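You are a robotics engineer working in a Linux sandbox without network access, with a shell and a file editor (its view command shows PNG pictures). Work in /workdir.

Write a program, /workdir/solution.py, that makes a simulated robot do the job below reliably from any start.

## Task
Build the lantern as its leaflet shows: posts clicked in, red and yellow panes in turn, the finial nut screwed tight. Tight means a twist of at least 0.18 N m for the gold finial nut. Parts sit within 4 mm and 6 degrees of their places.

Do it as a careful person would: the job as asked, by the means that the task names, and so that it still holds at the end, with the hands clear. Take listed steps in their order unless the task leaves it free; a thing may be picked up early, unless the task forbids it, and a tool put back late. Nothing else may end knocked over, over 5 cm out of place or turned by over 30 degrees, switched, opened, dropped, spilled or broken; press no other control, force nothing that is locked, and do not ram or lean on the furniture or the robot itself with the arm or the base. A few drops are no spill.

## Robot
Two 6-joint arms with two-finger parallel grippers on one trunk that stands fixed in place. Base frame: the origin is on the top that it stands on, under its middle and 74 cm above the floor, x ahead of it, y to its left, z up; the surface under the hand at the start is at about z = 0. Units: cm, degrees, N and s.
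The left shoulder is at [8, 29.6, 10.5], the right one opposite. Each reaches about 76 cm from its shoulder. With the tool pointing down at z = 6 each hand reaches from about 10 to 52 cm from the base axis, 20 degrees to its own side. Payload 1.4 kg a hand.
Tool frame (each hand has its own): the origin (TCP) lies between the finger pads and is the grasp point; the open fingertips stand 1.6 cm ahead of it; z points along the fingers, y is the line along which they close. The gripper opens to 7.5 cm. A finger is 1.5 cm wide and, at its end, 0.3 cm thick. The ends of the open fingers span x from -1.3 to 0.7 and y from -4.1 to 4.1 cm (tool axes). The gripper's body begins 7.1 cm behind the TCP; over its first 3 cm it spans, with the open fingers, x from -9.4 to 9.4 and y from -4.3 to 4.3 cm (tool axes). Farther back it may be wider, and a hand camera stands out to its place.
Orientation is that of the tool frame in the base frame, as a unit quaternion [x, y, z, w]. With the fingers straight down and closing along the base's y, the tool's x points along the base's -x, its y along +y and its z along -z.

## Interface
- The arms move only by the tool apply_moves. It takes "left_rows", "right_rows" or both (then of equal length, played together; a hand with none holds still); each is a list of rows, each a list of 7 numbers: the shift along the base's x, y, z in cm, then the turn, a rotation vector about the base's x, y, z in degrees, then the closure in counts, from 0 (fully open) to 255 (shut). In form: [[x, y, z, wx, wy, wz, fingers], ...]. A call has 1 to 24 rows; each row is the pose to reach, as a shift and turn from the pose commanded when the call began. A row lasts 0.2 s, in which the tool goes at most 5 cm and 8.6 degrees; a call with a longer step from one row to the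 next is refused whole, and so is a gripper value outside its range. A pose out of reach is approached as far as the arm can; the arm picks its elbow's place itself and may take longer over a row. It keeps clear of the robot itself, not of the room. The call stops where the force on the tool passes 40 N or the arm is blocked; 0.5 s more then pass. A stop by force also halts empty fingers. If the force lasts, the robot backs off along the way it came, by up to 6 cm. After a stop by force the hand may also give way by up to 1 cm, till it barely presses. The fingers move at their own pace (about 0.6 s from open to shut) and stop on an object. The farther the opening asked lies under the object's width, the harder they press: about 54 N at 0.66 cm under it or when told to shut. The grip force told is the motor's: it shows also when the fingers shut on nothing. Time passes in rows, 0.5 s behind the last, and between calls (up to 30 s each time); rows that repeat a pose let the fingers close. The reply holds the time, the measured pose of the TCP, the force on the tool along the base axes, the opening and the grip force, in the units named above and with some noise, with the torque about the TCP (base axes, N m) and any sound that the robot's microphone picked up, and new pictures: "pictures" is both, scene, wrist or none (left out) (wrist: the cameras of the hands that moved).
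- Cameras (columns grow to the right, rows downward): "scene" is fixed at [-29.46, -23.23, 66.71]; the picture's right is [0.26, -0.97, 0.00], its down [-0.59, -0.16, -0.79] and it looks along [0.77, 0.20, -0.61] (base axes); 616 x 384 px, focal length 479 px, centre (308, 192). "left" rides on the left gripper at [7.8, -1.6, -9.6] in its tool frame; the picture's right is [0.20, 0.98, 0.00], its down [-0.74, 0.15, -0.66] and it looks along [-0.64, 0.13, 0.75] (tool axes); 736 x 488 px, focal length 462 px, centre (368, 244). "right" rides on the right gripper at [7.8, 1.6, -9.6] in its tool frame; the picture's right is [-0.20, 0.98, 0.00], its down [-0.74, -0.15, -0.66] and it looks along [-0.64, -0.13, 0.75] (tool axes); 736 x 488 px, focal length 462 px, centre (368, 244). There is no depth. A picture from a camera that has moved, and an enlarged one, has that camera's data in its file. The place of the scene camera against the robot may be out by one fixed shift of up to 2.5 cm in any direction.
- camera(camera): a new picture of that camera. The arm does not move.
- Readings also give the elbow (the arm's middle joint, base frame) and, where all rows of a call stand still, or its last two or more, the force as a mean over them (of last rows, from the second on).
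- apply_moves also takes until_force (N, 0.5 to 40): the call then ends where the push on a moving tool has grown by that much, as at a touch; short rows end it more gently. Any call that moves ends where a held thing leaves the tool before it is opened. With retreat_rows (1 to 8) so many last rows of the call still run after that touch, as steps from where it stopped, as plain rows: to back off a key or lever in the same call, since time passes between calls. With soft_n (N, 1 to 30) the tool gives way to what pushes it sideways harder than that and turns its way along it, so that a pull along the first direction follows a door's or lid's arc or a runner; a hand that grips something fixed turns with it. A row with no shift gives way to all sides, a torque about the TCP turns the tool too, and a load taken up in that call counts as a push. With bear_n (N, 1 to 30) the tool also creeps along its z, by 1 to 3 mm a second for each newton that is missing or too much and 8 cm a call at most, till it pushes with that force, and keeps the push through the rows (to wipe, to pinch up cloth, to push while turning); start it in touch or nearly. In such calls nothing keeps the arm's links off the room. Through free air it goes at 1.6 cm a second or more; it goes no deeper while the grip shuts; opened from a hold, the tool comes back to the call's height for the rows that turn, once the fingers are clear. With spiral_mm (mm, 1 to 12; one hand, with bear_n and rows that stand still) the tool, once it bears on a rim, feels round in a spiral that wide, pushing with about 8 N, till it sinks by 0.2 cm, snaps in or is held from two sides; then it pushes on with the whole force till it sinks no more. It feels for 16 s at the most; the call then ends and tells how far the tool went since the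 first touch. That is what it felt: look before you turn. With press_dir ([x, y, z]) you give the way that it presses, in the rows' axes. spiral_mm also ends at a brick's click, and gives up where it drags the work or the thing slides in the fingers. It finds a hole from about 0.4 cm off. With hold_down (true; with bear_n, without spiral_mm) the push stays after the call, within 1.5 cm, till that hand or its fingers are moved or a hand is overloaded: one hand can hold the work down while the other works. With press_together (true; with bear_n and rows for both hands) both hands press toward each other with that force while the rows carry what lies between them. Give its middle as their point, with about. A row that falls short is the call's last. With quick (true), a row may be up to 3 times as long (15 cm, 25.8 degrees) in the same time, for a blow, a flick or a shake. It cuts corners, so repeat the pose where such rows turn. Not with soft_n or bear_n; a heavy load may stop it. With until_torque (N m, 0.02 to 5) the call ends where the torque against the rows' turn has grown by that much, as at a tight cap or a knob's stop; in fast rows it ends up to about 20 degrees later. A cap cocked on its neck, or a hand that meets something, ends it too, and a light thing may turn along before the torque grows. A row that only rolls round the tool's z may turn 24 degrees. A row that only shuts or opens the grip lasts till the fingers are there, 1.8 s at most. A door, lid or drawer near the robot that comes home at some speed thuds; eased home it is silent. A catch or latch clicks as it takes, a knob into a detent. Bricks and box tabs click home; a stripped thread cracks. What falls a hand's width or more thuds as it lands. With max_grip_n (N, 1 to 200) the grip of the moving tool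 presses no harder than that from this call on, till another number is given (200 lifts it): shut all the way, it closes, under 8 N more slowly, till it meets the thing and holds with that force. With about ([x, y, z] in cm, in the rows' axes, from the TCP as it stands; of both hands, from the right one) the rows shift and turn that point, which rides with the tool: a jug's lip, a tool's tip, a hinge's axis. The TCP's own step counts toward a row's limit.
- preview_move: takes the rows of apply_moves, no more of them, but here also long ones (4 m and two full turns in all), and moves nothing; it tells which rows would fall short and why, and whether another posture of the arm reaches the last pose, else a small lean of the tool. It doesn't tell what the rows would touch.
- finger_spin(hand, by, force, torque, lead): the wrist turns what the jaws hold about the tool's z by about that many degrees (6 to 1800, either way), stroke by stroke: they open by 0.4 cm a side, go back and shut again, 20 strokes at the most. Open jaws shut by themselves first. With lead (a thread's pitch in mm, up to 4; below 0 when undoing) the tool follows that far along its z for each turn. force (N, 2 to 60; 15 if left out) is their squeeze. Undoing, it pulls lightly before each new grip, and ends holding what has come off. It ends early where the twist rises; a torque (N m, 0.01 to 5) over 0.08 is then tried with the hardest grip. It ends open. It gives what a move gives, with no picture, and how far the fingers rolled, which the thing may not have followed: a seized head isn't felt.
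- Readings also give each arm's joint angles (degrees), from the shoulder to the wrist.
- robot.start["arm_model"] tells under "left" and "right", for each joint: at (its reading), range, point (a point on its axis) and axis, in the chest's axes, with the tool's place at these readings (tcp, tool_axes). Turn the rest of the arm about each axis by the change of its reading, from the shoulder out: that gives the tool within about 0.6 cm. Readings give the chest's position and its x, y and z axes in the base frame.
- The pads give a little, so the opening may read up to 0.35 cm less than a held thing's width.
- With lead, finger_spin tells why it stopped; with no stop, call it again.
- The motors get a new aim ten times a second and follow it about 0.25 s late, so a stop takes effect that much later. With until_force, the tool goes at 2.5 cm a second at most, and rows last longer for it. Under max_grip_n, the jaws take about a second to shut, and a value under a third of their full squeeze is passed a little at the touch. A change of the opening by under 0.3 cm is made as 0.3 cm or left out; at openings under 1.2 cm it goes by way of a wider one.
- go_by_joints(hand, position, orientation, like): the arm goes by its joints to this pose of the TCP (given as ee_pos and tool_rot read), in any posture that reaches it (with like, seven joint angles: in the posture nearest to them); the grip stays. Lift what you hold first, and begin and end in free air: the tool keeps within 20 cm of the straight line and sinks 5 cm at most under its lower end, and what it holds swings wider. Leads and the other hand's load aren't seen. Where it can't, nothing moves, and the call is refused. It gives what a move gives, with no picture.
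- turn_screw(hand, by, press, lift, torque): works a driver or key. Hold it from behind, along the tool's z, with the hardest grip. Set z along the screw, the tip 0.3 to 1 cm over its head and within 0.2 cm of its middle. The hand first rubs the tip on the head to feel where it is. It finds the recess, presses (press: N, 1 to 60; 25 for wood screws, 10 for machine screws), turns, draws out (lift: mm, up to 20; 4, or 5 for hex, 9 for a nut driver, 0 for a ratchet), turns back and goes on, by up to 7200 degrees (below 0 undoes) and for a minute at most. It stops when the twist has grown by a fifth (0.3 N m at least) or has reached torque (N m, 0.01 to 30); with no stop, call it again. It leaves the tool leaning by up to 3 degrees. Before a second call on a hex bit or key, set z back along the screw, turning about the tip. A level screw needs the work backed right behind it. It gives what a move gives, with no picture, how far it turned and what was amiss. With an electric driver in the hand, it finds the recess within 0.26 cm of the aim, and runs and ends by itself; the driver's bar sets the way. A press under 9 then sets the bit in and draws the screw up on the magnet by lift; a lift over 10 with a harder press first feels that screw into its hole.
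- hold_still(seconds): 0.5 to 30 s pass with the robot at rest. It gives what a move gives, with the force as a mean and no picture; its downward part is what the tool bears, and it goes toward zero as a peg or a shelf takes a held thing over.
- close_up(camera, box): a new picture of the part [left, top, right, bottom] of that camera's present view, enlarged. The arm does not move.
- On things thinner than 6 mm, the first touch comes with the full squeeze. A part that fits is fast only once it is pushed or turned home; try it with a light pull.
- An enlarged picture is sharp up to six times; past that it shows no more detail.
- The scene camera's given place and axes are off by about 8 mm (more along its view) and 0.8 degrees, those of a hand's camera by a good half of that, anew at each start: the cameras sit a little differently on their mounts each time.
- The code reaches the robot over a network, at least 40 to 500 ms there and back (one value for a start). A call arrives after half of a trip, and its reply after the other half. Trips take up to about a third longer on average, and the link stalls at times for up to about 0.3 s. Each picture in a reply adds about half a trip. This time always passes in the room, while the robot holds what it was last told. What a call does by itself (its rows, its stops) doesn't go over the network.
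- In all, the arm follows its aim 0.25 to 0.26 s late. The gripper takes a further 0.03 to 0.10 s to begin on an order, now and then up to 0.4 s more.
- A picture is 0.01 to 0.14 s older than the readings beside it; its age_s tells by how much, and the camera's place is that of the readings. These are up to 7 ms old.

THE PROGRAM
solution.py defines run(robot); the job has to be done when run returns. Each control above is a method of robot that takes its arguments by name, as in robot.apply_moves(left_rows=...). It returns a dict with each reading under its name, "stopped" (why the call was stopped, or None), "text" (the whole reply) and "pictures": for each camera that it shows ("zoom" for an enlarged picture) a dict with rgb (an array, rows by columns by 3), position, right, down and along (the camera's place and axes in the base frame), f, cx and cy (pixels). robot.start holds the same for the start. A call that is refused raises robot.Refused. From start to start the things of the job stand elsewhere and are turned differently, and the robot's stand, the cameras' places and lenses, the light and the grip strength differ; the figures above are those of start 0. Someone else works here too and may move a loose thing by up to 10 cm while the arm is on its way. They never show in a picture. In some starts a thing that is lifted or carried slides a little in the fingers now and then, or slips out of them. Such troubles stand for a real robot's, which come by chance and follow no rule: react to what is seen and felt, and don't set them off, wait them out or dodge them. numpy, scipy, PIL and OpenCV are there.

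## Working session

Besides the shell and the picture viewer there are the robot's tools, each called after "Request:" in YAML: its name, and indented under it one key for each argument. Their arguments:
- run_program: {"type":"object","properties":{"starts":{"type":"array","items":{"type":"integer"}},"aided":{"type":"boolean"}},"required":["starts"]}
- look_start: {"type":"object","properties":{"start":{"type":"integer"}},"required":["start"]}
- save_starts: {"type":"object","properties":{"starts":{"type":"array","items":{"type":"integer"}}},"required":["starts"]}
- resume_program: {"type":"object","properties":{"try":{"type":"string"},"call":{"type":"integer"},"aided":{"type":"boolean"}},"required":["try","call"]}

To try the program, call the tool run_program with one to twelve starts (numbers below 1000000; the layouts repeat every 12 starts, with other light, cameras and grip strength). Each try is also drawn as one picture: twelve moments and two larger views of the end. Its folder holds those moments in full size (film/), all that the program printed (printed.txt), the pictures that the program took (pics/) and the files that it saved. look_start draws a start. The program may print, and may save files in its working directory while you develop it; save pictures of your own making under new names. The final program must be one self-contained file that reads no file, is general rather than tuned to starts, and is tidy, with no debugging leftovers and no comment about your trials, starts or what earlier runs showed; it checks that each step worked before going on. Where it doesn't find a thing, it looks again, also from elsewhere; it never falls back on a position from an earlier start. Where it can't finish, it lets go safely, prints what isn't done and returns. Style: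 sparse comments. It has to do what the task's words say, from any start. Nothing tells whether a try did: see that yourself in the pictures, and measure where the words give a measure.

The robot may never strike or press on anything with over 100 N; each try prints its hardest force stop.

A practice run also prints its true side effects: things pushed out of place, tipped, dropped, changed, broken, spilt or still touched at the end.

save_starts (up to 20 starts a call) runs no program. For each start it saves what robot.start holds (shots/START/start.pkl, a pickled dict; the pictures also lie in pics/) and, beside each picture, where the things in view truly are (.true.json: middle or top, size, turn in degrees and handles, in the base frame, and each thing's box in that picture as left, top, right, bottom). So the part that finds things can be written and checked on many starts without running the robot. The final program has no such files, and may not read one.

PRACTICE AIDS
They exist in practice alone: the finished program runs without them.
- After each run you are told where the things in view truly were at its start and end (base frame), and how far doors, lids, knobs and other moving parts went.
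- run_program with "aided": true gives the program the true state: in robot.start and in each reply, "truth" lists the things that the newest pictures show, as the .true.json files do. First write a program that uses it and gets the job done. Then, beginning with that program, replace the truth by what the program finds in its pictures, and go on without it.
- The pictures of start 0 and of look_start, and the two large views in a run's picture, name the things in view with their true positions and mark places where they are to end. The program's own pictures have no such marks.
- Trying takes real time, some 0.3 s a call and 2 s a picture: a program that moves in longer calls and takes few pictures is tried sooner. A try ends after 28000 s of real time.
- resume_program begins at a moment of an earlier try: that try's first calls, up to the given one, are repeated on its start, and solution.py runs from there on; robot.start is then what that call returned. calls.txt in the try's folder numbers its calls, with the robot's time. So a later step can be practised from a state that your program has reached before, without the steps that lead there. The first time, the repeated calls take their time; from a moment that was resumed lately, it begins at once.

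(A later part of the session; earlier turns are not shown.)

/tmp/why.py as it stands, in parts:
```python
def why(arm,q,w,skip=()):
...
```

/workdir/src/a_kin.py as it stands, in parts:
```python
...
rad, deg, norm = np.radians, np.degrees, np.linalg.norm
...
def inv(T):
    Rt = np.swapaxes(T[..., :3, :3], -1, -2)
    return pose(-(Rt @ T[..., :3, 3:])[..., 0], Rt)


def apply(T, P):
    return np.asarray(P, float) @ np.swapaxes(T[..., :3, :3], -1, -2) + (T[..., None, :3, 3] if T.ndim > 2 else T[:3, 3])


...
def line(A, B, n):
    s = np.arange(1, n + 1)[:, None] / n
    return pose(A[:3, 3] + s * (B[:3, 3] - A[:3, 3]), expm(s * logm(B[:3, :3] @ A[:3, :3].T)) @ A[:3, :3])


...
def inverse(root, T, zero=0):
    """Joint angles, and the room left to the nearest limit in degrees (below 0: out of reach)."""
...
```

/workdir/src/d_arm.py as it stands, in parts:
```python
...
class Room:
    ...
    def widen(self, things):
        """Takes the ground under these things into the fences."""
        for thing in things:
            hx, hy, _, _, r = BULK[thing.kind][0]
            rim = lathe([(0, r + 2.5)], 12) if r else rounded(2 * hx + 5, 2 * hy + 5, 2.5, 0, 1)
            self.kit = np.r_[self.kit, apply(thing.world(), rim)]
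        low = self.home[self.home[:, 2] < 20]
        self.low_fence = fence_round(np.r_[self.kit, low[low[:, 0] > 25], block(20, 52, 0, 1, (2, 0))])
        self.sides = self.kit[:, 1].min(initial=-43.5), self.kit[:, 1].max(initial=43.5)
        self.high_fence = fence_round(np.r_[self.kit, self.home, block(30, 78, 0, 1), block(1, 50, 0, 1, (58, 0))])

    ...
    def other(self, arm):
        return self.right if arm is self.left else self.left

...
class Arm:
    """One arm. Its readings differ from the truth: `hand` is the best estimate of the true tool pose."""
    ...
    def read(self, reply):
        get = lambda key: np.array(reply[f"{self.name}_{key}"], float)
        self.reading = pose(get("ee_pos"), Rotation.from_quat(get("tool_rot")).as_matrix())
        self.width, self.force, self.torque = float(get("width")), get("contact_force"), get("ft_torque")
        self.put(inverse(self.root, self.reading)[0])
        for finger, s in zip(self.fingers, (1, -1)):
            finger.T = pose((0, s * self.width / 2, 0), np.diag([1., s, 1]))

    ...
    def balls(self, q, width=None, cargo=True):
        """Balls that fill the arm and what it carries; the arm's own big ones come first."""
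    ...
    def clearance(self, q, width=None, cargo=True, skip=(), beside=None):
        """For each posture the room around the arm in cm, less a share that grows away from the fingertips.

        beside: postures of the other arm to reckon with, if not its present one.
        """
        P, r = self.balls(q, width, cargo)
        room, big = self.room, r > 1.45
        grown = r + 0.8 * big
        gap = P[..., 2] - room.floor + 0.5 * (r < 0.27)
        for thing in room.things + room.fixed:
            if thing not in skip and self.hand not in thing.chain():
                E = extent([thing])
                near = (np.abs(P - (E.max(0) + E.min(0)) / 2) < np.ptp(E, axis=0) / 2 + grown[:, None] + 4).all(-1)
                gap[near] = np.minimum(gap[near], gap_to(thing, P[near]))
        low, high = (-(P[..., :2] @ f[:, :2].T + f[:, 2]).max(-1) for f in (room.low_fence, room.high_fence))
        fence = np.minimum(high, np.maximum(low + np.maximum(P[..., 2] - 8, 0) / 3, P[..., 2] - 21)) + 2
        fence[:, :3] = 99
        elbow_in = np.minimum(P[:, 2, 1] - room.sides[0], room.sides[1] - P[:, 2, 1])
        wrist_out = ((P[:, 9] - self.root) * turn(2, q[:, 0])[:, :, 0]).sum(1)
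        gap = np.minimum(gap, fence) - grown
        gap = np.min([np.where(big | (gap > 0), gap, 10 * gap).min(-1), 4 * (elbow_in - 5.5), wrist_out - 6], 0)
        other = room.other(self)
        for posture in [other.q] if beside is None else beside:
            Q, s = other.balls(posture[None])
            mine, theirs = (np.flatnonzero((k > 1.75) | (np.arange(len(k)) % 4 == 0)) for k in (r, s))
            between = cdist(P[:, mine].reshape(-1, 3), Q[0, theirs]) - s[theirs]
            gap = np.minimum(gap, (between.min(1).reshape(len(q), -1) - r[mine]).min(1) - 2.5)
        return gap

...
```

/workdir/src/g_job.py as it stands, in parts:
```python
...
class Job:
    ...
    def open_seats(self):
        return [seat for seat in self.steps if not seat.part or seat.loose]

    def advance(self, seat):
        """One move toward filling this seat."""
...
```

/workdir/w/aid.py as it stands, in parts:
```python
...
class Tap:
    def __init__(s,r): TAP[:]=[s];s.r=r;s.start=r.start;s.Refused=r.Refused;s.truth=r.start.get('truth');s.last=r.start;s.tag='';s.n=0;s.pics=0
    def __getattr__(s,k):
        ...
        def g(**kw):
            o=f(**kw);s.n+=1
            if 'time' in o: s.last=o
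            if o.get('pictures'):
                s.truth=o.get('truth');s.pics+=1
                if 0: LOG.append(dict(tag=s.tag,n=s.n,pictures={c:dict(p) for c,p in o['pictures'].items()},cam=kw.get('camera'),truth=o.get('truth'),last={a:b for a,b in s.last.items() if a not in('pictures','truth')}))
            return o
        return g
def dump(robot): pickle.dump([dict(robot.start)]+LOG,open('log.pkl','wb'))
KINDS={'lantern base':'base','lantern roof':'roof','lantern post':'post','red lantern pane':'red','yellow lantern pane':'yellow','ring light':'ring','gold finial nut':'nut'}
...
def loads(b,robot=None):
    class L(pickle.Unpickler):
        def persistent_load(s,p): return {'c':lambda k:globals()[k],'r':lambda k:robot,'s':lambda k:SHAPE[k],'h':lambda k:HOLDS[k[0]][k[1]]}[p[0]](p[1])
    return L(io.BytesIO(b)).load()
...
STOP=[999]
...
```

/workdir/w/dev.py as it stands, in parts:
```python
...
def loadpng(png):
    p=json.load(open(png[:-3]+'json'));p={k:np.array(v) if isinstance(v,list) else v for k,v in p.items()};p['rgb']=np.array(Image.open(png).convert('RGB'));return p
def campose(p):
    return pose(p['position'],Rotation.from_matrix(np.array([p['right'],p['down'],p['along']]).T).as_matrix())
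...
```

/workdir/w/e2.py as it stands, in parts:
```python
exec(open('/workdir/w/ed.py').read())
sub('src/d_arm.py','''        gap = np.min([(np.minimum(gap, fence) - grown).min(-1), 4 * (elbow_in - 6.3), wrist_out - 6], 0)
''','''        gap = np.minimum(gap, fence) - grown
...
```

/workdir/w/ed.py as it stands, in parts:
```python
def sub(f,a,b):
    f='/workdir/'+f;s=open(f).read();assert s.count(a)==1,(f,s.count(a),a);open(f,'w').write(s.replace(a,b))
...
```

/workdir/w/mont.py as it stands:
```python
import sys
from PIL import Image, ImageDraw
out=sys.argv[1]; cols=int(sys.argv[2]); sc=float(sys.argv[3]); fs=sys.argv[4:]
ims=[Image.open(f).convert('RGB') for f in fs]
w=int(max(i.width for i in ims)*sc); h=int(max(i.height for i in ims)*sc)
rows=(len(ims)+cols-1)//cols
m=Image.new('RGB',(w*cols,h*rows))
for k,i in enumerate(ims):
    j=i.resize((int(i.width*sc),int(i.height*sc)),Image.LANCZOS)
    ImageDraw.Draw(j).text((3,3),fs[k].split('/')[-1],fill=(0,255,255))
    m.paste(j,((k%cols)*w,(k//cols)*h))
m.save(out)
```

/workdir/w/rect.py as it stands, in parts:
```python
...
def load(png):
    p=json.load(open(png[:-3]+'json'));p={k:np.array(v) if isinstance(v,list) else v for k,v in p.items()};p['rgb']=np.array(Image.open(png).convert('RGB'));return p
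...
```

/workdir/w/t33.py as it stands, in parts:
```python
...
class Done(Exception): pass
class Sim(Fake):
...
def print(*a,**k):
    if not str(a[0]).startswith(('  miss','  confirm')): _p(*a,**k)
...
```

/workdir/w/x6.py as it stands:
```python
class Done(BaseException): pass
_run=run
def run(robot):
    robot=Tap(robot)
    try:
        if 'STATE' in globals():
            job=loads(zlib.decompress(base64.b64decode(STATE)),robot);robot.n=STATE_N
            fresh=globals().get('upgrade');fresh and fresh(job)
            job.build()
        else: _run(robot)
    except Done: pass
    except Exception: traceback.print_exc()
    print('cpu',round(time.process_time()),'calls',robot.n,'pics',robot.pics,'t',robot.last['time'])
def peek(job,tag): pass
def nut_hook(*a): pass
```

```bash
cd /workdir; grep -n -B6 -m1 "hardest press" runs/023_start26/printed.txt | cut -c1-260; cat w/lib.py; cat w/t33.py; cat w/why.py
```

```text
232-CHECKPOINT 505 t=788
233-  [507] glance base: 0.66:56/0.94:51 all 0.89:382 palm(2.3,0.1) yellow(1.9,0.6) base(0.1,0.0)
234-  watch 524 13.9 [[41. 10. 32.]] [-40.  -3.  88.  52. -30. 111.]
235-  [511] fix base: 0.77:102/0.97:79 all 0.87:534 | 0.81:93/0.96:34 all 0.87:369 palm(2.4,0.7) palm(4.0,0.7) yellow(2.5,0.7) base(0.4,0.1)
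236-  [517] fix base: 0.80:101/0.96:51 all 0.92:551 | 0.75:78/1.00:33 all 0.87:356 palm(1.0,0.3) palm(0.9,0.1) yellow(0.3,0.6) base(0.2,0.3)
237-  miss [0.16 1.21] ([0.4, -0.3, -0.1], [15.0, -11.4, 7.5], 127.0, 0) ([0.4, -0.2, -0.1], [20.2, -7.9, 7.2], -54.0, 0)
238:  [520] lower 0.7 at [-0.04  0.    0.79] right lag [ 0.  -0.3  0.9] F [1.5 1.  1.2] tq [-0.03  0.01  0.  ] w 0.32 ['hardest press of base, trunk or arm so far: 35 N']
import glob
exec(''.join(open(f).read() for f in sorted(glob.glob('/workdir/src/*.py'))))
exec(open('/workdir/w/dev.py').read());exec(open('/workdir/w/aid.py').read())
np.set_printoptions(suppress=True,precision=2,linewidth=180)
class Fake:
    class Refused(Exception): pass
    def __init__(s,start): s.start=start
def loadfit(run,n):
    k=pickle.load(open(f'{run}/k{n:04d}.pkl','rb'));P=sorted((f for f in glob.glob(run+'/pics/*.png') if '/000_' not in f),key=lambda f:int(f.split('/')[-1].split('_')[0]))
    N=[Node(kind,T) for kind,T,_ in k['nodes']]
    for nd,(_,_,p) in zip(N,k['nodes']): nd.parent=None if p is None else N[p]
    looks=[]
    for (pos,f,i),c,T in k['looks']:
        p=loadpng(P[i-1]);assert norm(p['position']-pos)<.05,(p['position'],pos)
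        looks.append((View(p,N[c]),[N[t] for t in T]))
    return Fit(looks,{N[i]:x for i,x in k['free'].items()},[N[i] for i in k['things']]),k['truth']
def loadjob(run,n):
    job=loads(open(f'{run}/s{n:04d}.pkl','rb').read(),None);job.room.whim=0;return job
def loadshots(job,run,a,b):
    out=[]
    for f in sorted(glob.glob(run+'/pics/*.png'),key=lambda f:int(f.split('/')[-1].split('_')[0])):
        n,name=f.split('/')[-1][:-4].split('_')
        if a<=int(n)<=b and name in HANDS:
            p=loadpng(f);arm=getattr(job.room,name);o=job.room.other(arm)
            for x in (arm,o): x.shift,x.skew,x.width=np.zeros(3),np.eye(3),0
            o.put(o.solve(o.parking())[0]);arm.put(inverse(arm.root,campose(p)@inv(arm.mount))[0]);out.append(Shot(p,arm));out[-1].name=n
    return out
# dry run with a perfect robot and no vision
exec(open('w/lib.py').read())
import sys;exec(open('w/layout_table.py').read())
class Done(Exception): pass
class Sim(Fake):
    def __init__(s,start):
        s.start=start;s.last={k:v for k,v in start.items() if k!='pictures'};s.n=0;s.t=0;s.truth=None;s.offline=1;s.pics=0;s.strokes=0
    def apply_moves(s,left_rows=None,right_rows=None,**o):
        name='left' if left_rows else 'right';rows=np.array(left_rows or right_rows);s.n+=1;s.t+=.2*len(rows)+.8;r=s.last=dict(s.last,stopped=None,text='',time=s.t)
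        R0=Rotation.from_quat(r[name+'_tool_rot']).as_matrix();P=pose(np.array(r[name+'_ee_pos'])+rows[:,:3],expm(rad(rows[:,3:6]))@R0)
        A=np.r_[pose(r[name+'_ee_pos'],R0)[None],P];st=np.array([apart(a,b) for a,b in zip(A,A[1:])]).max(0)
        assert st[0]<5 and st[1]<8.6,st
        arm=getattr(s.job.room,name);room=inverse(arm.root,P)[1]
        if room.min()<-1.5: print('  REACH',name,room.min().round(1),traceback.extract_stack()[-4].name,traceback.extract_stack()[-3].name)
        r[name+'_ee_pos']=P[-1,:3,3];r[name+'_tool_rot']=Rotation.from_matrix(P[-1,:3,:3]).as_quat()
        w=7.5*(1-rows[-1,6]/255)
        if rows[-1,6]==255 and 'max_grip_n' in o and s.job.plan: w=s.job.plan.hold.width
        elif rows[-1,6]==255: w=r[name+'_width'] if arm.closure==255 and getattr(arm,'was',0)==255 else 0
        arm.was=rows[-1,6];r[name+'_width']=w
        if traceback.extract_stack()[-4].name=='press': r['text']='heard: snap'
        if 'until_torque' in o:
            s.strokes+=1;r[name+'_ft_torque']=[0,0,.5*(s.strokes>3)]
            if s.strokes>3: r['text']='the torque grew';r['stopped']='x';r[name+'_ee_pos']=P[0,:3,3];r[name+'_tool_rot']=Rotation.from_matrix(P[0,:3,:3]).as_quat()
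        return r
class Good:
    def support(s,*a): return 1,100
Job.fix=lambda *a,**k:Good();show=peek=nut_hook=checkpoint=on_cut=lambda *a:0;true_of=lambda *a:0
Survey.review=lambda s:0
_lag=Arm.lag
Arm.lag=lambda a:-1 if a.robot.strokes==1 else _lag(a)
_p=print
def print(*a,**k):
    if not str(a[0]).startswith(('  miss','  confirm')): _p(*a,**k)
def setup(s):
    d=pickle.load(open(f'shots/{s}/start.pkl','rb'));r=Sim(d);TAP[:]=[r];job=r.job=Job(r)
    for a in job.room.arms: a.rise()
    truth_setup(job,LAYOUTS[s%12]);return job
if __name__=='__main__':
  for s in map(int,sys.argv[1:]):
    print('== layout',s);t0=time.time()
    try: job=setup(s);job.build()
    except Exception: traceback.print_exc(file=sys.stdout)
    print('cpu',round(time.time()-t0),'calls',job.robot.n,'t',round(job.robot.t),flush=True)
def why(arm,q,w,skip=()):
    room=arm.room;P,r=arm.balls(q[None],w,False);P=P[0];big=r>1.45;g=r+.8*big;out={}
    for t in room.things+room.fixed:
        if t not in skip: d=gap_to(t,P)-g;out[t.kind+str(t.place[:2].round())]=(d.min().round(1),d.argmin())
    low,high=(-(P[...,:2]@f[:,:2].T+f[:,2]).max(-1) for f in (room.low_fence,room.high_fence))
    f=np.minimum(high,np.maximum(low+np.maximum(P[...,2]-8,0)/3,P[...,2]-21))+2;f[:3]=99;out['fence']=((f-g).min().round(1),(f-g).argmin())
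    out['elbow']=(round(4*(min(P[2,1]-room.sides[0],room.sides[1]-P[2,1])-5.5),1),0)
    out['wrist']=(round((P[9]-arm.root)@turn(2,q[0])[:,0]-6,1),0)
    return sorted(out.items(),key=lambda x:x[1][0])[:3]
```

```bash
cd /workdir; cat > w/t50.py <<'E'
# replay the first moves after a checkpoint offline and print the paths with their clearances
src=open('w/t33.py').read().split("if __name__")[0];exec(src);exec(open('w/why.py').read())
run,n=sys.argv[1],int(sys.argv[2])
d=pickle.load(open('shots/0/start.pkl','rb'));r=Sim(d);TAP[:]=[r]
job=r.job=loads(open(f'{run}/s{n:04d}.pkl','rb').read(),r)
for a in job.room.arms:
    r.last[a.name+'_ee_pos']=a.reading[:3,3];r.last[a.name+'_tool_rot']=Rotation.from_matrix(a.reading[:3,:3]).as_quat();r.last[a.name+'_width']=a.width
    print(a.name,deg(a.q).round(),a.hand.place)
_play=Arm.play
def play(a,poses,**o):
    if len(poses)>2:
        print('call',n+r.n+1,a.name,len(poses))
        for T in poses:
            q=inverse(a.root,T)[0];P,rr=a.balls(q[None]);Q,s=a.room.other(a).balls(a.room.other(a).q[None])
            D=cdist(P[0],Q[0])-rr[:,None]-s;i,j=np.unravel_index(D.argmin(),D.shape)
            print('  ',deg(q).round(),T[:3,3].round(),'cl',a.clearance(q[None]).round(1),'other',D.min().round(1),(i,j),why(a,q,a.width)[:2])
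    if r.n>int(sys.argv[3]): raise Done()
    return _play(a,poses,**o)
Arm.play=play
try: job.room.whim=0;job.advance(job.open_seats()[0])
except Done: pass
E
python3 w/t50.py runs/031_start130 252 4 2>&1 | cut -c1-200
```

```text
left [-45.  -2. 102.  52. -54.   4.] [19.32 -0.07 20.59]
right [ 40. -31. 126.  63.  -4.   6.] [ 20.96 -17.5   13.48]
POST  [ 29.6 -13.8   1.4] 11.9 left lean 25.0 25.0
call 253 right 11
   [ 38. -31. 124.  60.  -3.   8.] [ 22. -18.  14.] cl [2.1] other 7.2 (16, 104) [('shoulder[  6. -30.]', (2.1, 0)), ('post[ 23. -16.]', (3.0, 76))]
   [ 36. -30. 122.  57.  -2.  10.] [ 24. -17.  16.] cl [2.2] other 6.6 (16, 104) [('shoulder[  6. -30.]', (2.2, 0)), ('fence', (3.2, 3))]
   [ 34. -30. 121.  54.  -0.  12.] [ 25. -16.  17.] cl [2.2] other 6.8 (16, 104) [('shoulder[  6. -30.]', (2.2, 0)), ('fence', (3.5, 3))]
   [ 32. -30. 119.  51.   1.  15.] [ 27. -15.  19.] cl [2.2] other 7.5 (21, 104) [('shoulder[  6. -30.]', (2.2, 0)), ('fence', (3.7, 3))]
   [ 27. -29. 113.  55.   1.  12.] [ 28. -17.  21.] cl [2.3] other 9.7 (26, 104) [('shoulder[  6. -30.]', (2.3, 0)), ('fence', (4.1, 3))]
   [ 23. -29. 108.  60.   1.   9.] [ 28. -20.  23.] cl [2.3] other 11.9 (31, 104) [('shoulder[  6. -30.]', (2.3, 0)), ('fence', (4.6, 3))]
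   [ 18. -28. 103.  64.   1.   6.] [ 29. -22.  25.] cl [2.4] other 14.1 (31, 104) [('shoulder[  6. -30.]', (2.4, 0)), ('fence', (5.0, 3))]
   [ 13. -28.  98.  69.   1.   4.] [ 28. -24.  27.] cl [2.4] other 16.4 (31, 104) [('shoulder[  6. -30.]', (2.4, 0)), ('fence', (5.5, 3))]
   [  8. -28.  93.  73.   1.   1.] [ 28. -26.  29.] cl [2.5] other 18.7 (31, 12) [('shoulder[  6. -30.]', (2.5, 0)), ('fence', (6.0, 3))]
   [  3. -27.  88.  78.   1.  -2.] [ 27. -29.  30.] cl [2.5] other 20.7 (31, 12) [('shoulder[  6. -30.]', (2.5, 0)), ('fence', (6.5, 3))]
   [ -2. -27.  83.  82.   2.  -5.] [ 26. -30.  32.] cl [2.6] other 22.6 (31, 12) [('shoulder[  6. -30.]', (2.6, 0)), ('fence', (5.4, 27))]
call 256 left 17
   [-44.  -4. 103.  53. -49.  -0.] [19.  0. 21.] cl [3.9] other 23.2 (12, 31) [('shoulder[ 6. 30.]', (3.9, 0)), ('post[25. -2.]', (8.7, 39))]
   [-44.  -6. 104.  54. -44.  -4.] [19.  1. 20.] cl [3.9] other 23.9 (12, 31) [('shoulder[ 6. 30.]', (3.9, 0)), ('post[25. -2.]', (8.5, 39))]
   [-43.  -8. 105.  54. -39.  -8.] [20.  2. 20.] cl [3.8] other 24.7 (12, 31) [('shoulder[ 6. 30.]', (3.8, 0)), ('post[25. -2.]', (8.6, 39))]
   [-42. -10. 106.  55. -34. -12.] [21.  3. 20.] cl [3.7] other 25.7 (12, 31) [('shoulder[ 6. 30.]', (3.7, 0)), ('fence', (8.0, 3))]
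   [-42. -12. 107.  56. -29. -16.] [21.  4. 20.] cl [3.7] other 26.7 (12, 31) [('shoulder[ 6. 30.]', (3.7, 0)), ('fence', (7.3, 3))]
   [-41. -14. 108.  56. -24. -20.] [22.  6. 19.] cl [3.6] other 27.9 (12, 31) [('shoulder[ 6. 30.]', (3.6, 0)), ('fence', (6.7, 3))]
   [-40. -16. 109.  57. -18. -24.] [22.  7. 19.] cl [3.4] other 29.2 (12, 31) [('shoulder[ 6. 30.]', (3.4, 0)), ('fence', (6.2, 3))]
   [-40. -18. 110.  58. -13. -28.] [23.  8. 19.] cl [3.3] other 30.6 (12, 31) [('shoulder[ 6. 30.]', (3.3, 0)), ('fence', (5.6, 3))]
   [-39. -20. 111.  58.  -8. -32.] [24. 10. 19.] cl [3.2] other 32.1 (12, 31) [('shoulder[ 6. 30.]', (3.2, 0)), ('fence', (5.1, 3))]
   [-39. -22. 112.  59.  -3. -36.] [24. 11. 19.] cl [3.] other 33.5 (17, 31) [('shoulder[ 6. 30.]', (3.0, 0)), ('fence', (4.5, 3))]
   [-38. -24. 113.  60.   2. -40.] [25. 13. 19.] cl [2.8] other 34.6 (27, 31) [('shoulder[ 6. 30.]', (2.8, 0)), ('fence', (4.0, 3))]
   [-37. -26. 114.  60.   7. -44.] [25. 14. 19.] cl [2.6] other 35.4 (10, 26) [('shoulder[ 6. 30.]', (2.6, 0)), ('fence', (3.6, 3))]
   [-37. -28. 115.  61.  12. -48.] [26. 16. 19.] cl [2.4] other 36.1 (10, 26) [('shoulder[ 6. 30.]', (2.4, 0)), ('fence', (3.1, 3))]
   [-36. -30. 116.  62.  17. -52.] [26. 18. 19.] cl [2.2] other 36.8 (10, 31) [('shoulder[ 6. 30.]', (2.2, 0)), ('fence', (2.7, 3))]
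   [-35. -31. 119.  64.  18. -53.] [25. 19. 17.] cl [2.1] other 37.4 (10, 31) [('shoulder[ 6. 30.]', (2.1, 0)), ('fence', (2.7, 3))]
   [-34. -31. 122.  67.  19. -55.] [23. 21. 15.] cl [2.1] other 38.1 (10, 31) [('shoulder[ 6. 30.]', (2.1, 0)), ('fence', (2.7, 3))]
   [-33. -32. 126.  70.  21. -56.] [22. 23. 13.] cl [2.] other 38.9 (10, 31) [('shoulder[ 6. 30.]', (2.0, 0)), ('post[24. 25.]', (2.7, 75))]
call 257 left 3
   [-31. -32. 128.  67.  20. -54.] [22. 23. 12.] cl [1.7] other 39.5 (10, 31) [('post[24. 25.]', (1.7, 75)), ('shoulder[ 6. 30.]', (2.0, 0))]
   [-30. -32. 130.  64.  20. -53.] [23. 23. 11.] cl [1.] other 40.2 (10, 31) [('post[24. 25.]', (1.0, 74)), ('shoulder[ 6. 30.]', (2.1, 0))]
   [-28. -31. 133.  60.  19. -51.] [23. 23. 10.] cl [1.] other 40.8 (10, 31) [('post[24. 25.]', (1.0, 75)), ('shoulder[ 6. 30.]', (2.1, 0))]
```

```bash
cd /workdir; sed -n 215,238p runs/023_start26/printed.txt | cut -c1-250; grep -n "hardest" runs/023_start26/printed.txt | sed 's/.*hardest/hardest/' | sort | uniq -c; ls runs/031_start130/film; python3 w/mont.py /tmp/m.png 2 1.2 runs/031_start130/film/0[345]*.png shots/10/pics/000_scene.png
```

```text
  [463] lower 0.7 at [-0.    0.06  0.81] left lag [ 0.1  0.2 -0.2] F [ 0.  -0.2  0.4] tq [0.02 0.03 0.02] w 0.32 []
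  [464] lower -0.1 at [-0.01 -0.01 -0.01] left lag [0.1 0.  0.2] F [-1.1  0.7  1.3] tq [0.05 0.03 0.  ] w 0.32 []
  [468] fix base: 0.77:117 all 0.91:473 | 0.85:79 all 0.83:264 palm(0.4,0.1) palm(1.5,0.4) base(0.3,0.1)
  confirm yellow [ 0.98 60.28] 0.13 2.1 ([0.2, -0.5, -0.2], [19.6, -1.5, 5.7], -174.0, 2)
CHECKPOINT 468 t=699
YELLOW  [ 15.2 -11.9   1.1] 10.7 right lean 20.0 20.0
  [474] fix pane rack: 1.00:67 all 0.97:148 palm(5.2,1.1) pane rack(0.5,0.1)
  [477] fix pane rack: 1.00:79 all 0.99:157 palm(0.7,0.1) pane rack(0.1,0.0)
  [479] closed right lag [-0.6  0.   1.8] F [-2.1  1.8  0.2] tq [ 0.    0.   -0.03] w 0.32 []
  CUT right 482 q [ 55. -30. 107.  81.  22. -45.] tcp [ 13.76 -14.5   21.18] cam [ 13.91 -26.4   25.7 ] elbow [-0.49, -39.11, 33.39] F [ 0.5 -0.5 -0.4] ["right joints allow a turn about the tool's z of: [150.0, -70.0]", 'the right forearm leant on so
Setback: the right arm was stopped on its way
  sweep 574 [0.18 0.31 0.53]
  review base 0.79 [0.3 0.7] []
  review pane rack 0.95 [0.3 0.2] []
  review post rack 0.79 [0.8 0.2] []
  review roof 0.88 [0.3 0.2] []
  review nut 0.72 [0.2 0.2] []
CHECKPOINT 505 t=788
  [507] glance base: 0.66:56/0.94:51 all 0.89:382 palm(2.3,0.1) yellow(1.9,0.6) base(0.1,0.0)
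  watch 524 13.9 [[41. 10. 32.]] [-40.  -3.  88.  52. -30. 111.]
  [511] fix base: 0.77:102/0.97:79 all 0.87:534 | 0.81:93/0.96:34 all 0.87:369 palm(2.4,0.7) palm(4.0,0.7) yellow(2.5,0.7) base(0.4,0.1)
  [517] fix base: 0.80:101/0.96:51 all 0.92:551 | 0.75:78/1.00:33 all 0.87:356 palm(1.0,0.3) palm(0.9,0.1) yellow(0.3,0.6) base(0.2,0.3)
  miss [0.16 1.21] ([0.4, -0.3, -0.1], [15.0, -11.4, 7.5], 127.0, 0) ([0.4, -0.2, -0.1], [20.2, -7.9, 7.2], -54.0, 0)
  [520] lower 0.7 at [-0.04  0.    0.79] right lag [ 0.  -0.3  0.9] F [1.5 1.  1.2] tq [-0.03  0.01  0.  ] w 0.32 ['hardest press of base, trunk or arm so far: 35 N']
      6 hardest press of base, trunk or arm so far: 35 N', "stopped in row 4 (right hand): the force on the tool changed by as much as was asked; the commanded pose now lies on the row's line, as far along as the tool got"]
     21 hardest press of base, trunk or arm so far: 35 N']
00_0s.png
01_48s.png
02_89s.png
03_148s.png
04_214s.png
05_302s.png
06_421s.png
07_578s.png
08_750s.png
09_926s.png
10_1082s.png
11_1263s.png
```

View /tmp/m.png

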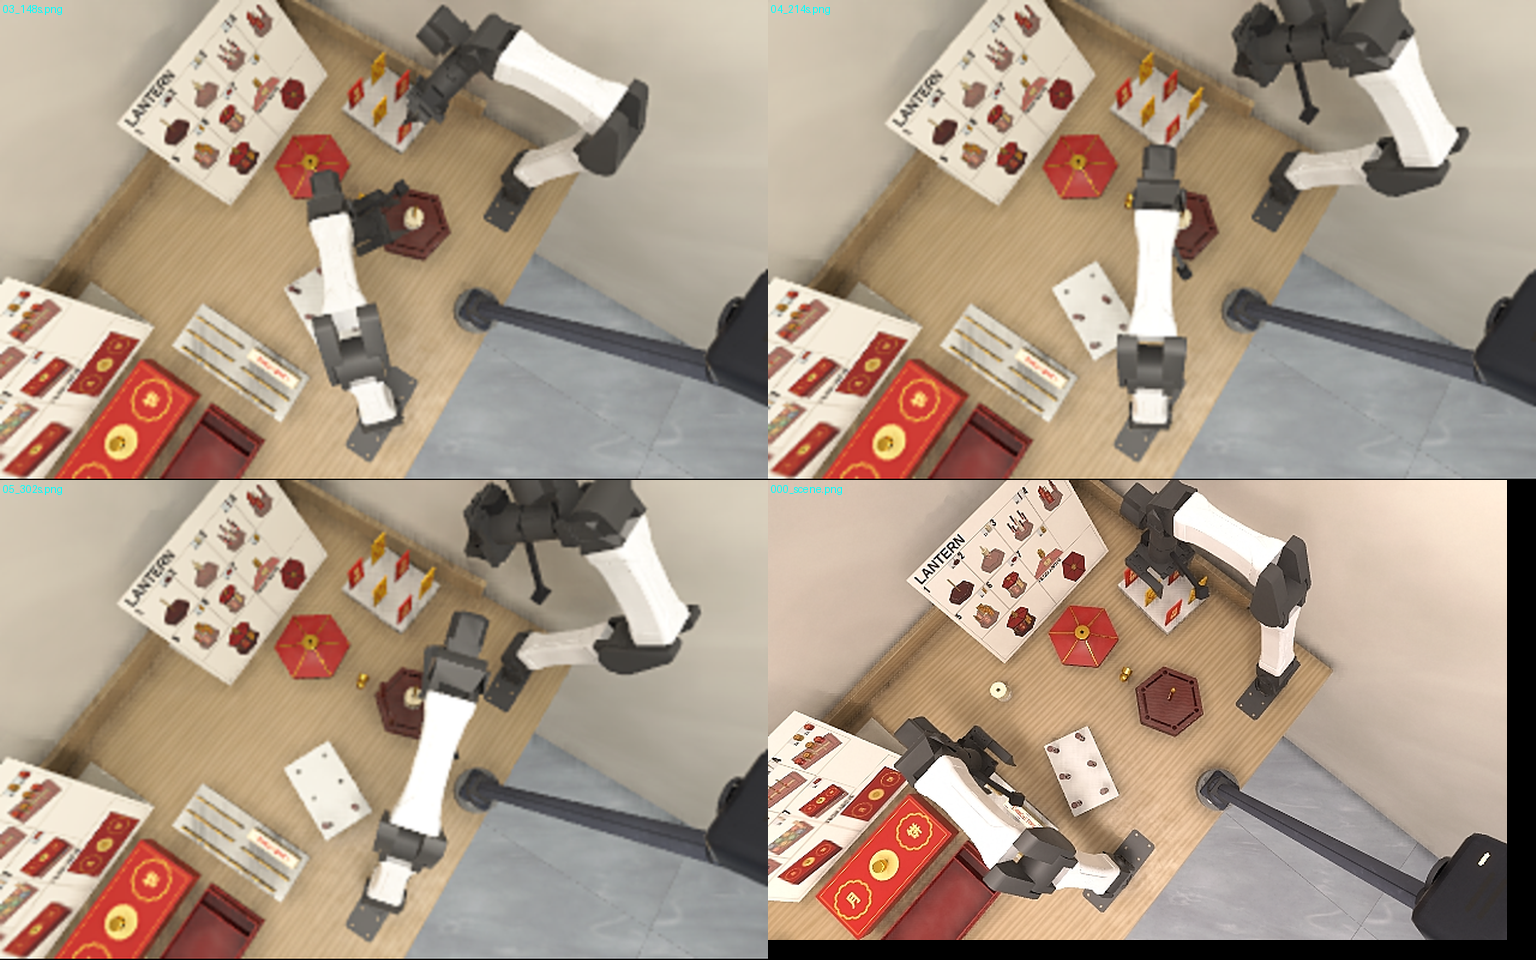

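```bash
cd /workdir; grep -m1 "leant" runs/023_start26/printed.txt | cut -c250-600; cat w/x.sh w/r.sh w/build.sh; python3 - <<'E'
import re
s=open('w/aid.py').read()
s=s.replace("            if 'time' in o: s.last=o\n","""            if 'time' in o: s.last=o
            h=[l for l in o.get('text','').split('\\n') if 'hardest press' in l]
            if h and h!=s.hard:
                s.hard=h;print('  PRESS',s.n,k,h,{a:o.get(a) for a in ('left_joint angles','right_joint angles','left_elbow','right_elbow','left_ee_pos','right_ee_pos')},[l[:250] for l in o['text'].split('\\n') if not l.startswith(('left_','right_','chest','time','stops so')) and 'allow a turn' not in l],[f.name for f in traceback.extract_stack()[-6:-1]])
""")
s=s.replace("s.tag='';s.n=0;s.pics=0","s.tag='';s.n=0;s.pics=0;s.hard=None")
open('w/aid.py','w').write(s)
s=open('w/x6.py').read()
s=s.replace("_run=run\n","""_run=run
import builtins
def print(*a,**k):
    if 'offline' not in vars(TAP[0]):
        with open('log.txt','a') as f: builtins.print(*a,file=f)
    if str(a[0]).startswith(('Setback','Giving','Not done','The lantern','cpu','  PRESS','A post')): builtins.print(*[str(x)[:160] for x in a[:4]],'[%d]'%TAP[0].n)
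_pe=traceback.print_exc
traceback.print_exc=lambda **k:print('Setback-TB',traceback.format_exc()[-1500:])
""")
open('w/x6.py','w').write(s)
E
cat > w/log.sh <<'E'
#!/bin/bash
# short view of a run's log
f=$1/log.txt; [ -f $f ] || f=$1/printed.txt
grep -v "scan\|sighting\|sweep\|^  CUT.*was asked" $f | sed "s/ None//g; s/\[\"stopped in row.*//; s/\['stopped in row.*/STOP/; s/ \[\]$//" | cut -c1-${2:-170}
E
```

```text
ng, up to 31 N', 'stopped in row 5 (right hand): the arm was blocked (forearm on something outside); the commanded pose is now the measured one']
#!/bin/bash
# build an experiment: src + aids + given files
cd /workdir; cat src/*.py w/aid.py "$@" > solution.py; python3 -m py_compile solution.py
#!/bin/bash
# r.sh RUN N [driver]: build for resume from checkpoint N of RUN
cd /workdir; python3 - <<P > w/state.py
import base64,zlib
print('STATE=',repr(base64.b64encode(zlib.compress(open('runs/$1/s%04d.pkl'%$2,'rb').read())).decode()));print('STATE_N=$2')
P
w/x.sh w/state.py ${3:-w/x6.py}
#!/bin/bash
# the final file: the sources without their debugging lines
cd /workdir; cat src/*.py | grep -v '#D$' > w/final.py; python3 -m py_compile w/final.py && python3 w/lint.py && cp w/final.py solution.py
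```

```bash
cd /workdir; grep CHECKPOINT runs/031_start130/printed.txt | sed -n 5,8p; (cat w/x6.py; echo "STOP[0]=2") > w/x11.py; w/r.sh 031_start130 $(grep CHECKPOINT runs/031_start130/printed.txt | sed -n 6p | cut -d' ' -f2) w/x11.py; grep -n "^STATE_N" solution.py
```

```text
CHECKPOINT 180 t=277
CHECKPOINT 218 t=340
CHECKPOINT 252 t=387
CHECKPOINT 284 t=430
2133:STATE_N=218
```

Request:
resume_program:
  try: "031_start130"
  call: 218

```text
start 130: the program ran to its end; ended at 462 s after 67 calls; force stops 0; side effects: lamp post is still touched; picture: runs/032_start130/film.png
truly, at the start (base frame, cm): lantern base middle [22.9, -9.8, 7.2], turned 79.0 degrees; red lantern pane middle [36.2, -27.3, 5.1], turned -96.0 degrees; yellow lantern pane middle [35.3, -35.9, 5.1], turned -96.0 degrees; red lantern pane middle [42.8, -36.7, 5.1], turned -96.0 degrees; yellow lantern pane middle [43.7, -28.1, 5.1], turned -96.0 degrees; red lantern pane middle [51.1, -28.9, 5.1], turned -96.0 degrees; yellow lantern pane middle [50.2, -37.4, 5.1], turned -96.0 degrees; ring light middle [57.2, 16.0, 2.2], turned 59.0 degrees; lantern roof middle [51.4, -9.0, 1.9], turned -85.0 degrees; lantern post middle [23.6, 24.0, 5.3], turned -115.0 degrees; lantern post middle [20.6, 17.6, 5.3], turned -115.0 degrees; lantern post middle [29.9, 21.0, 5.3], turned -115.0 degrees; lantern post middle [27.0, 14.7, 5.3], turned -115.0 degrees; lantern post middle [36.3, 18.1, 5.3], turned -115.0 degrees; lantern post middle [33.4, 11.7, 5.3], turned -115.0 degrees; gold finial nut middle [36.0, -7.7, 1.3], turned 101.0 degrees
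truly, at the end (base frame, cm): lantern base middle [22.9, -9.8, 7.2], turned 79.0 degrees; red lantern pane middle [36.2, -27.3, 5.1], turned -96.0 degrees; yellow lantern pane middle [35.3, -35.9, 5.1], turned -96.0 degrees; red lantern pane middle [42.8, -36.7, 5.1], turned -96.0 degrees; yellow lantern pane middle [43.7, -28.1, 5.1], turned -96.0 degrees; red lantern pane middle [51.1, -28.9, 5.1], turned -96.0 degrees; yellow lantern pane middle [50.2, -37.4, 5.1], turned -96.0 degrees; ring light middle [22.9, -9.9, 4.8], turned -123.0 degrees; lantern roof middle [51.4, -9.0, 1.9], turned -85.0 degrees; lantern post middle [28.4, 28.6, 30.1], turned -140.0 degrees; lantern post middle [21.5, -16.9, 5.9], turned -151.0 degrees; lantern post middle [16.1, -12.1, 5.9], turned -164.0 degrees; lantern post middle [17.5, -5.1, 5.9], turned 169.0 degrees; lantern post middle [29.7, -7.5, 5.9], turned -132.0 degrees; lantern post middle [24.3, -2.8, 5.9], turned -131.0 degrees; gold finial nut middle [36.0, -7.7, 1.3], turned 101.0 degrees
  PRESS 247 apply_moves ['hardest press of base, trunk or arm so far: 34 N'] [247]
  PRESS 250 apply_moves ['hardest press of base, trunk or arm so far: 36 N'] [250]
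Setback: the right arm was stopped on its way [264]
cpu 9 calls 285 [285]
```

```bash
cd /workdir; ls runs/032_start130 | grep -v "^[fks][0-9]"; grep -n "PRESS\|CUT" runs/032_start130/log.txt | cut -c1-900
```

```text
calls.txt
film
film.png
log.txt
pics
printed.txt
solution.py
13:  PRESS 247 apply_moves ['hardest press of base, trunk or arm so far: 34 N'] {'left_joint angles': [44.8, -2.2, 0.0, 102.1, 52.0, 35.7, -3.3], 'right_joint angles': [40.1, -30.9, 0.0, 126.2, 63.7, 93.6, 5.5], 'left_elbow': [6.71, 29.31, 36.9], 'right_elbow': [-2.89, -37.42, 33.1], 'left_ee_pos': [18.19, -0.91, 21.18], 'right_ee_pos': [20.1, -18.93, 12.9]} ['the right forearm leant on something, up to 34 N', 'hardest press of base, trunk or arm so far: 34 N'] ['advance', 'put', 'withdraw', 'slide', 'play']
18:  PRESS 250 apply_moves ['hardest press of base, trunk or arm so far: 36 N'] {'left_joint angles': [44.8, -2.2, 0.0, 102.2, 52.0, 35.7, -3.3], 'right_joint angles': [-0.5, -27.4, 0.0, 82.9, 81.5, 89.6, -3.3], 'left_elbow': [6.71, 29.31, 36.9], 'right_elbow': [-4.08, -29.9, 33.9], 'left_ee_pos': [18.19, -0.91, 21.18], 'right_ee_pos': [25.83, -30.3, 32.19]} ['the right forearm leant on something, up to 36 N', 'hardest press of base, trunk or arm so far: 36 N'] ['approach', 'park', 'park', 'travel', 'play']
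24:  CUT right 264 q [-13.   1. 132.  81.  36. -10.] tcp [ 17.95 -23.13   8.88] cam [ 14.32 -27.36  20.16] elbow [8.5, -30.6, 36.88] F [-0.7  0.6  0. ] ["right hand out of reach, approached as far as the arm can: row 4 (row 4: the arm would meet the robot's body; short by 1.2 cm and 4.0 degrees)", "right joints allow a turn about the tool's z of: [90.0, 0.0]", 'hardest press of base, trunk or arm so far: 36 N']
```

```bash
cd /workdir; cat w/dev.py | head -30; cat > w/t51.py <<'E'
exec(open('w/lib.py').read())
from PIL import ImageDraw
ims=[]
for s in range(12):
    p=loadpng(f'shots/{s}/pics/000_scene.png');T=campose(p)
    xs=np.arange(72,-14,-.2);ys=np.arange(-18,-62,-.2);G=np.stack(np.meshgrid(xs,ys,[0.],indexing='ij'),-1)[:,:,0]
    C=apply(inv(T),G.reshape(-1,3));uv=(np.array([p['cx'],p['cy']])+p['f']*C[:,:2]/C[:,2:]).reshape(len(xs),len(ys),2).astype(np.float32)
    im=Image.fromarray(cv2.remap(np.ascontiguousarray(p['rgb']).astype(np.uint8),uv[...,0],uv[...,1],cv2.INTER_LINEAR));d=ImageDraw.Draw(im)
    for y in (-40,-45,-50,-55): d.line([((-18-y)/.2,0),((-18-y)/.2,len(xs))],fill=(0,200,255) if y!=-45 else (0,255,0))
    for x in (0,20,40,60): d.line([(0,(72-x)/.2),(8,(72-x)/.2)],fill=(0,0,255))
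    im.save(f'/tmp/r{s:02d}.png')
E
python3 w/t51.py; python3 w/mont.py /tmp/m.png 6 1.3 /tmp/r??.png
```

```text
import pickle,json,glob
from PIL import Image
def loadpng(png):
    p=json.load(open(png[:-3]+'json'));p={k:np.array(v) if isinstance(v,list) else v for k,v in p.items()};p['rgb']=np.array(Image.open(png).convert('RGB'));return p
def campose(p):
    return pose(p['position'],Rotation.from_matrix(np.array([p['right'],p['down'],p['along']]).T).as_matrix())
def draw(fit,view,S=1,gamma=.8):
    im=(255*(np.clip(view.rgb,0,255)/255)**gamma).astype(np.uint8);im=cv2.resize(im,None,fx=S,fy=S,interpolation=cv2.INTER_CUBIC)
    for o,goal,value,reach,noise in fit.jobs:
        if o.view is not view: continue
        uv=view.project(o.points())[0];miss=goal-(uv*o.normal).sum(1)[:,None]
        hit=((np.abs(miss)<2.5*noise[:,None])&(value>.25)).any(1)
        for u,h in zip(uv,hit):
            cv2.circle(im,tuple(np.round(((u+.5)*S-.5)*8).astype(int)),8,(0,255,0) if h else (0,0,255),-1,cv2.LINE_AA,3)
    return im
def grid(ims,cols,fn,sc=1):
    h=max(i.shape[0] for i in ims);w=max(i.shape[1] for i in ims);rows=-(-len(ims)//cols)
    m=np.zeros((rows*h,cols*w,3),np.uint8)
    for k,i in enumerate(ims): m[k//cols*h:k//cols*h+i.shape[0],k%cols*w:k%cols*w+i.shape[1]]=i
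    if sc!=1: m=cv2.resize(m,None,fx=sc,fy=sc,interpolation=cv2.INTER_AREA)
    Image.fromarray(m).save(fn)
def truth_nodes(things):
    out=[]
    for t in things:
        n=t['name'];c=np.array(t['centre']);R=rz(t['yaw'])
        k={'lantern base':'base','lantern roof':'roof','lantern post':'post','red lantern pane':'red','yellow lantern pane':'yellow','ring light':'ring','gold finial nut':'nut'}.get(n)
        if k and k!='nut': out.append(Node(k,pose([c[0],c[1],t['foot_top_z'][0]],R)))
    return out
```

View /tmp/m.png

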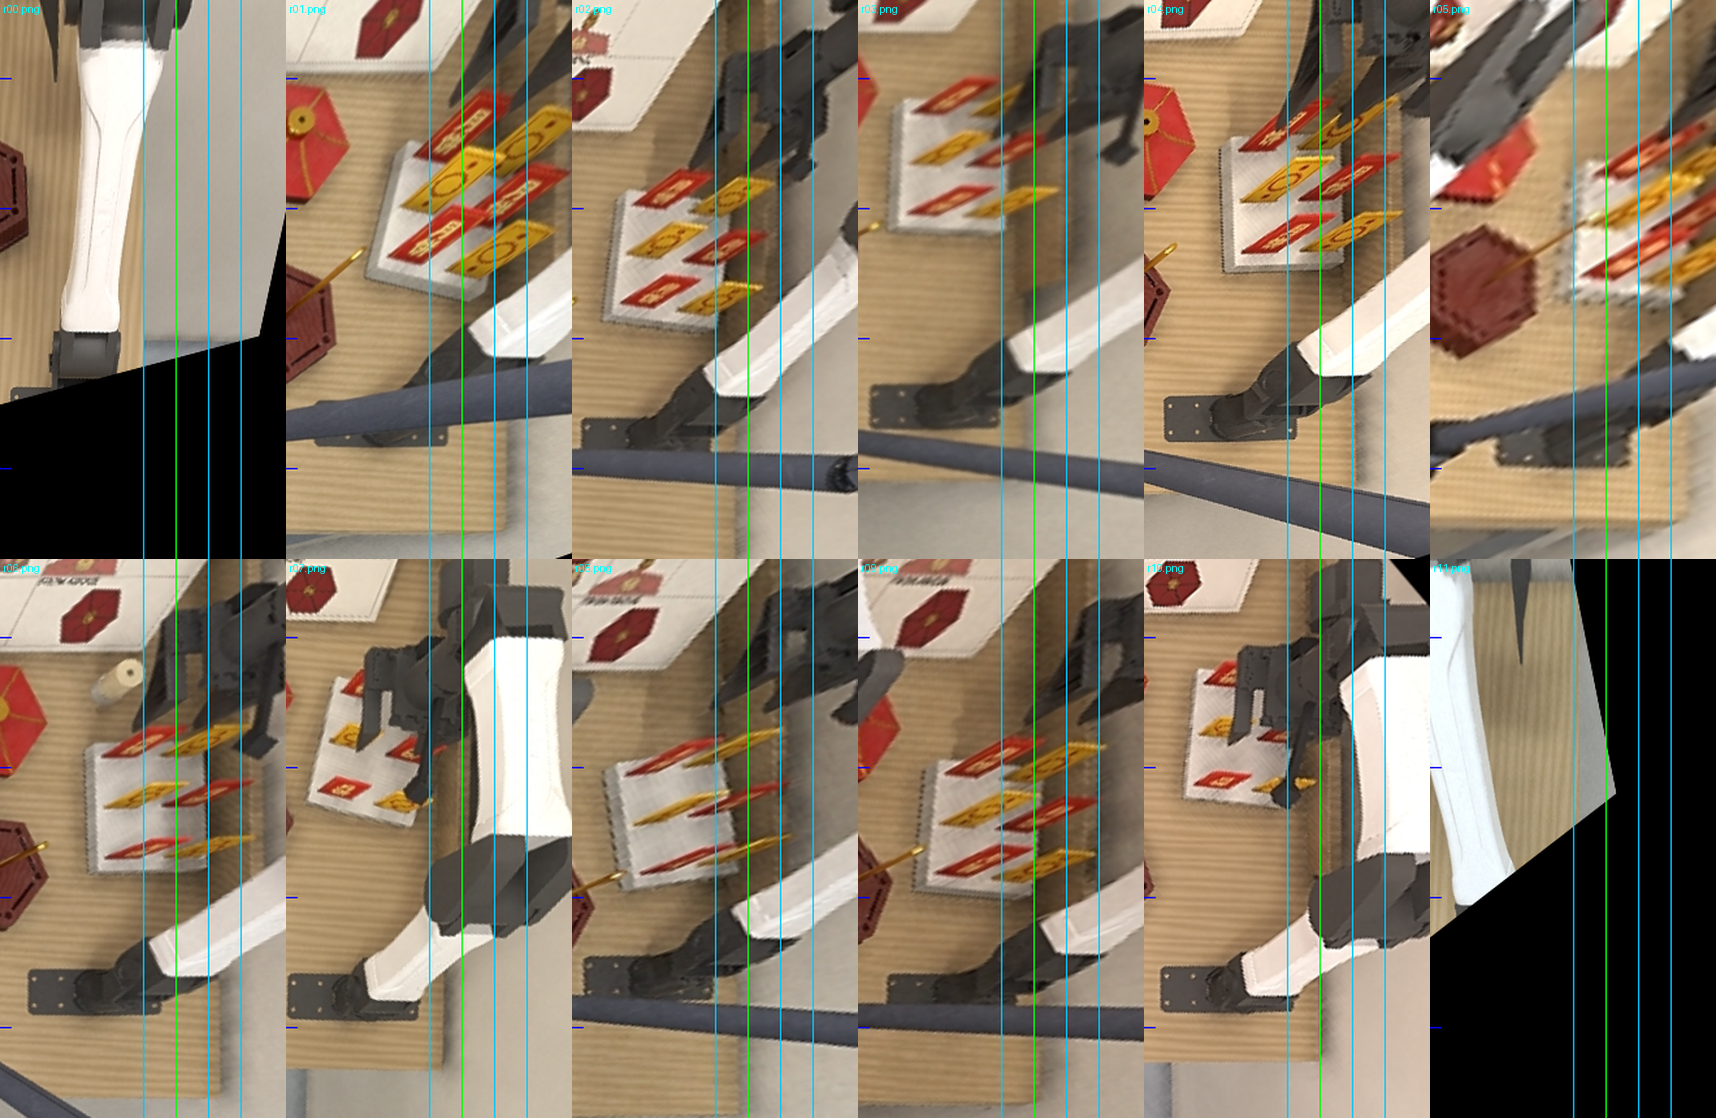

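```bash
cd /workdir; cat w/ed.py; cp -r src w/src_bak10; python3 - <<'E'
exec(open('w/ed.py').read())
sub('src/d_arm.py',"self.sides = self.kit[:, 1].min(initial=-43.5), self.kit[:, 1].max(initial=43.5)","self.sides = (self.kit[:, 1] + 2).min(initial=-43.3), (self.kit[:, 1] - 2).max(initial=45)")
sub('src/d_arm.py',"4 * (elbow_in - 5.5)","4 * (elbow_in - 6.8)")
E
(python3 w/t33.py 2 3 7 8 9 10 > /tmp/a.txt 2>&1 &) ; python3 w/t33.py 0 11 1 4 5 6 > /tmp/b.txt 2>&1; sleep 20; grep -h "==\|Setback\|cpu\|DETOUR\|REACH\| -[0-9.]* \(left\|right\)\| [012]\.[0-9] \(left\|right\)" /tmp/a.txt /tmp/b.txt
```

```text
def sub(f,a,b):
    f='/workdir/'+f;s=open(f).read();assert s.count(a)==1,(f,s.count(a),a);open(f,'w').write(s.replace(a,b))
def between(f,a,b,new):
    f='/workdir/'+f;s=open(f).read();i=s.index(a);j=s.index(b,i+1) if b else len(s);open(f,'w').write(s[:i]+new+s[j:])
== layout 2
NUT DETOUR [42. -6.  0.] 4.5 right lean 26.0 14.0
NUT DETOUR [26. 10.  0.] 7.0 right lean 39.0 34.0
cpu 56 calls 319 t 627
== layout 3
RED DETOUR [ 34.3 -26.3   0.5] 7.1 right lean 20.0 20.0
YELLOW DETOUR [ 34.3 -26.3   0.5] 6.0 right lean 35.0 35.0
NUT DETOUR [44.  6.  0.] 4.9 left lean 9.0 11.0
NUT DETOUR [44.  6.  0.] 6.8 right lean 39.0 34.0
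cpu 98 calls 353 t 674
== layout 7
RED DETOUR [ 36.1 -26.1   0.5] 7.7 right lean 30.0 30.0
YELLOW DETOUR [ 36.1 -26.1   0.5] 6.7 right lean 50.0 50.0
NUT DETOUR [24.  6.  0.] 5.0 left lean 41.0 34.0
cpu 44 calls 338 t 642
== layout 8
RED DETOUR [ 22.4 -10.5   1.1] -6.7 right lean 20.0 20.0
RED  [ 13.  -15.9   1.1] -5.6 left lean 25.0 25.0
YELLOW DETOUR [ 36.5 -27.3   0.5] -3.9 right lean 25.0 25.0
YELLOW  [  9.8 -10.5   1.1] -2.8 right lean 10.0 10.0
NUT DETOUR [28.  4.  0.] 2.8 right lean 27.0 21.0
NUT DETOUR [ 38. -12.   0.] 6.5 left lean 39.0 34.0
cpu 91 calls 354 t 713
== layout 0
RED DETOUR [54.3 -3.2  0.5] 1.9 right lean 65.0 65.0
NUT DETOUR [32. 10.  0.] 6.3 right lean 42.0 34.0
cpu 41 calls 324 t 595
== layout 11
RING DETOUR [20. -6.  0.] -3.6 left lean 0.0 0.0
RED DETOUR [53.3  9.7  0.5] 3.4 right lean 60.0 60.0
NUT DETOUR [42. 16.  0.] 4.6 left lean 19.0 14.0
NUT DETOUR [ 16. -10.   0.] 6.7 right lean 40.0 34.0
cpu 63 calls 351 t 619
== layout 1
RED  [19.1 -6.6  1.1] 2.5 right lean 0.0 0.0
YELLOW DETOUR [ 36.2 -33.    0.5] 5.9 right lean 35.0 35.0
NUT DETOUR [ 42. -10.   0.] 5.1 left lean 33.0 29.0
NUT DETOUR [42. -2.  0.] 6.9 left lean 39.0 34.0
cpu 58 calls 329 t 652
== layout 4
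YELLOW  [26.1 -5.   1.1] 2.9 right lean 50.0 50.0
NUT DETOUR [ 46. -10.   0.] 7.2 right lean 41.0 34.0
cpu 43 calls 304 t 593
== layout 5
RED DETOUR [ 29.5 -32.1   0.5] 7.9 right lean 20.0 20.0
YELLOW DETOUR [ 36.1 -41.5   0.5] 5.3 right lean 30.0 30.0
NUT DETOUR [20. 14.  0.] 4.8 right lean 37.0 44.0
cpu 51 calls 344 t 667
== layout 6
Setback: no way to grasp the post and bring it in
Setback: no way to grasp the post and bring it in
Setback: no way to grasp the post and bring it in
Setback: no way to grasp the post and bring it in
Setback: no way to grasp the post and bring it in
Setback: no way to grasp the post and bring it in
Setback: no way to grasp the post and bring it in
cpu 16 calls 116 t 231
```

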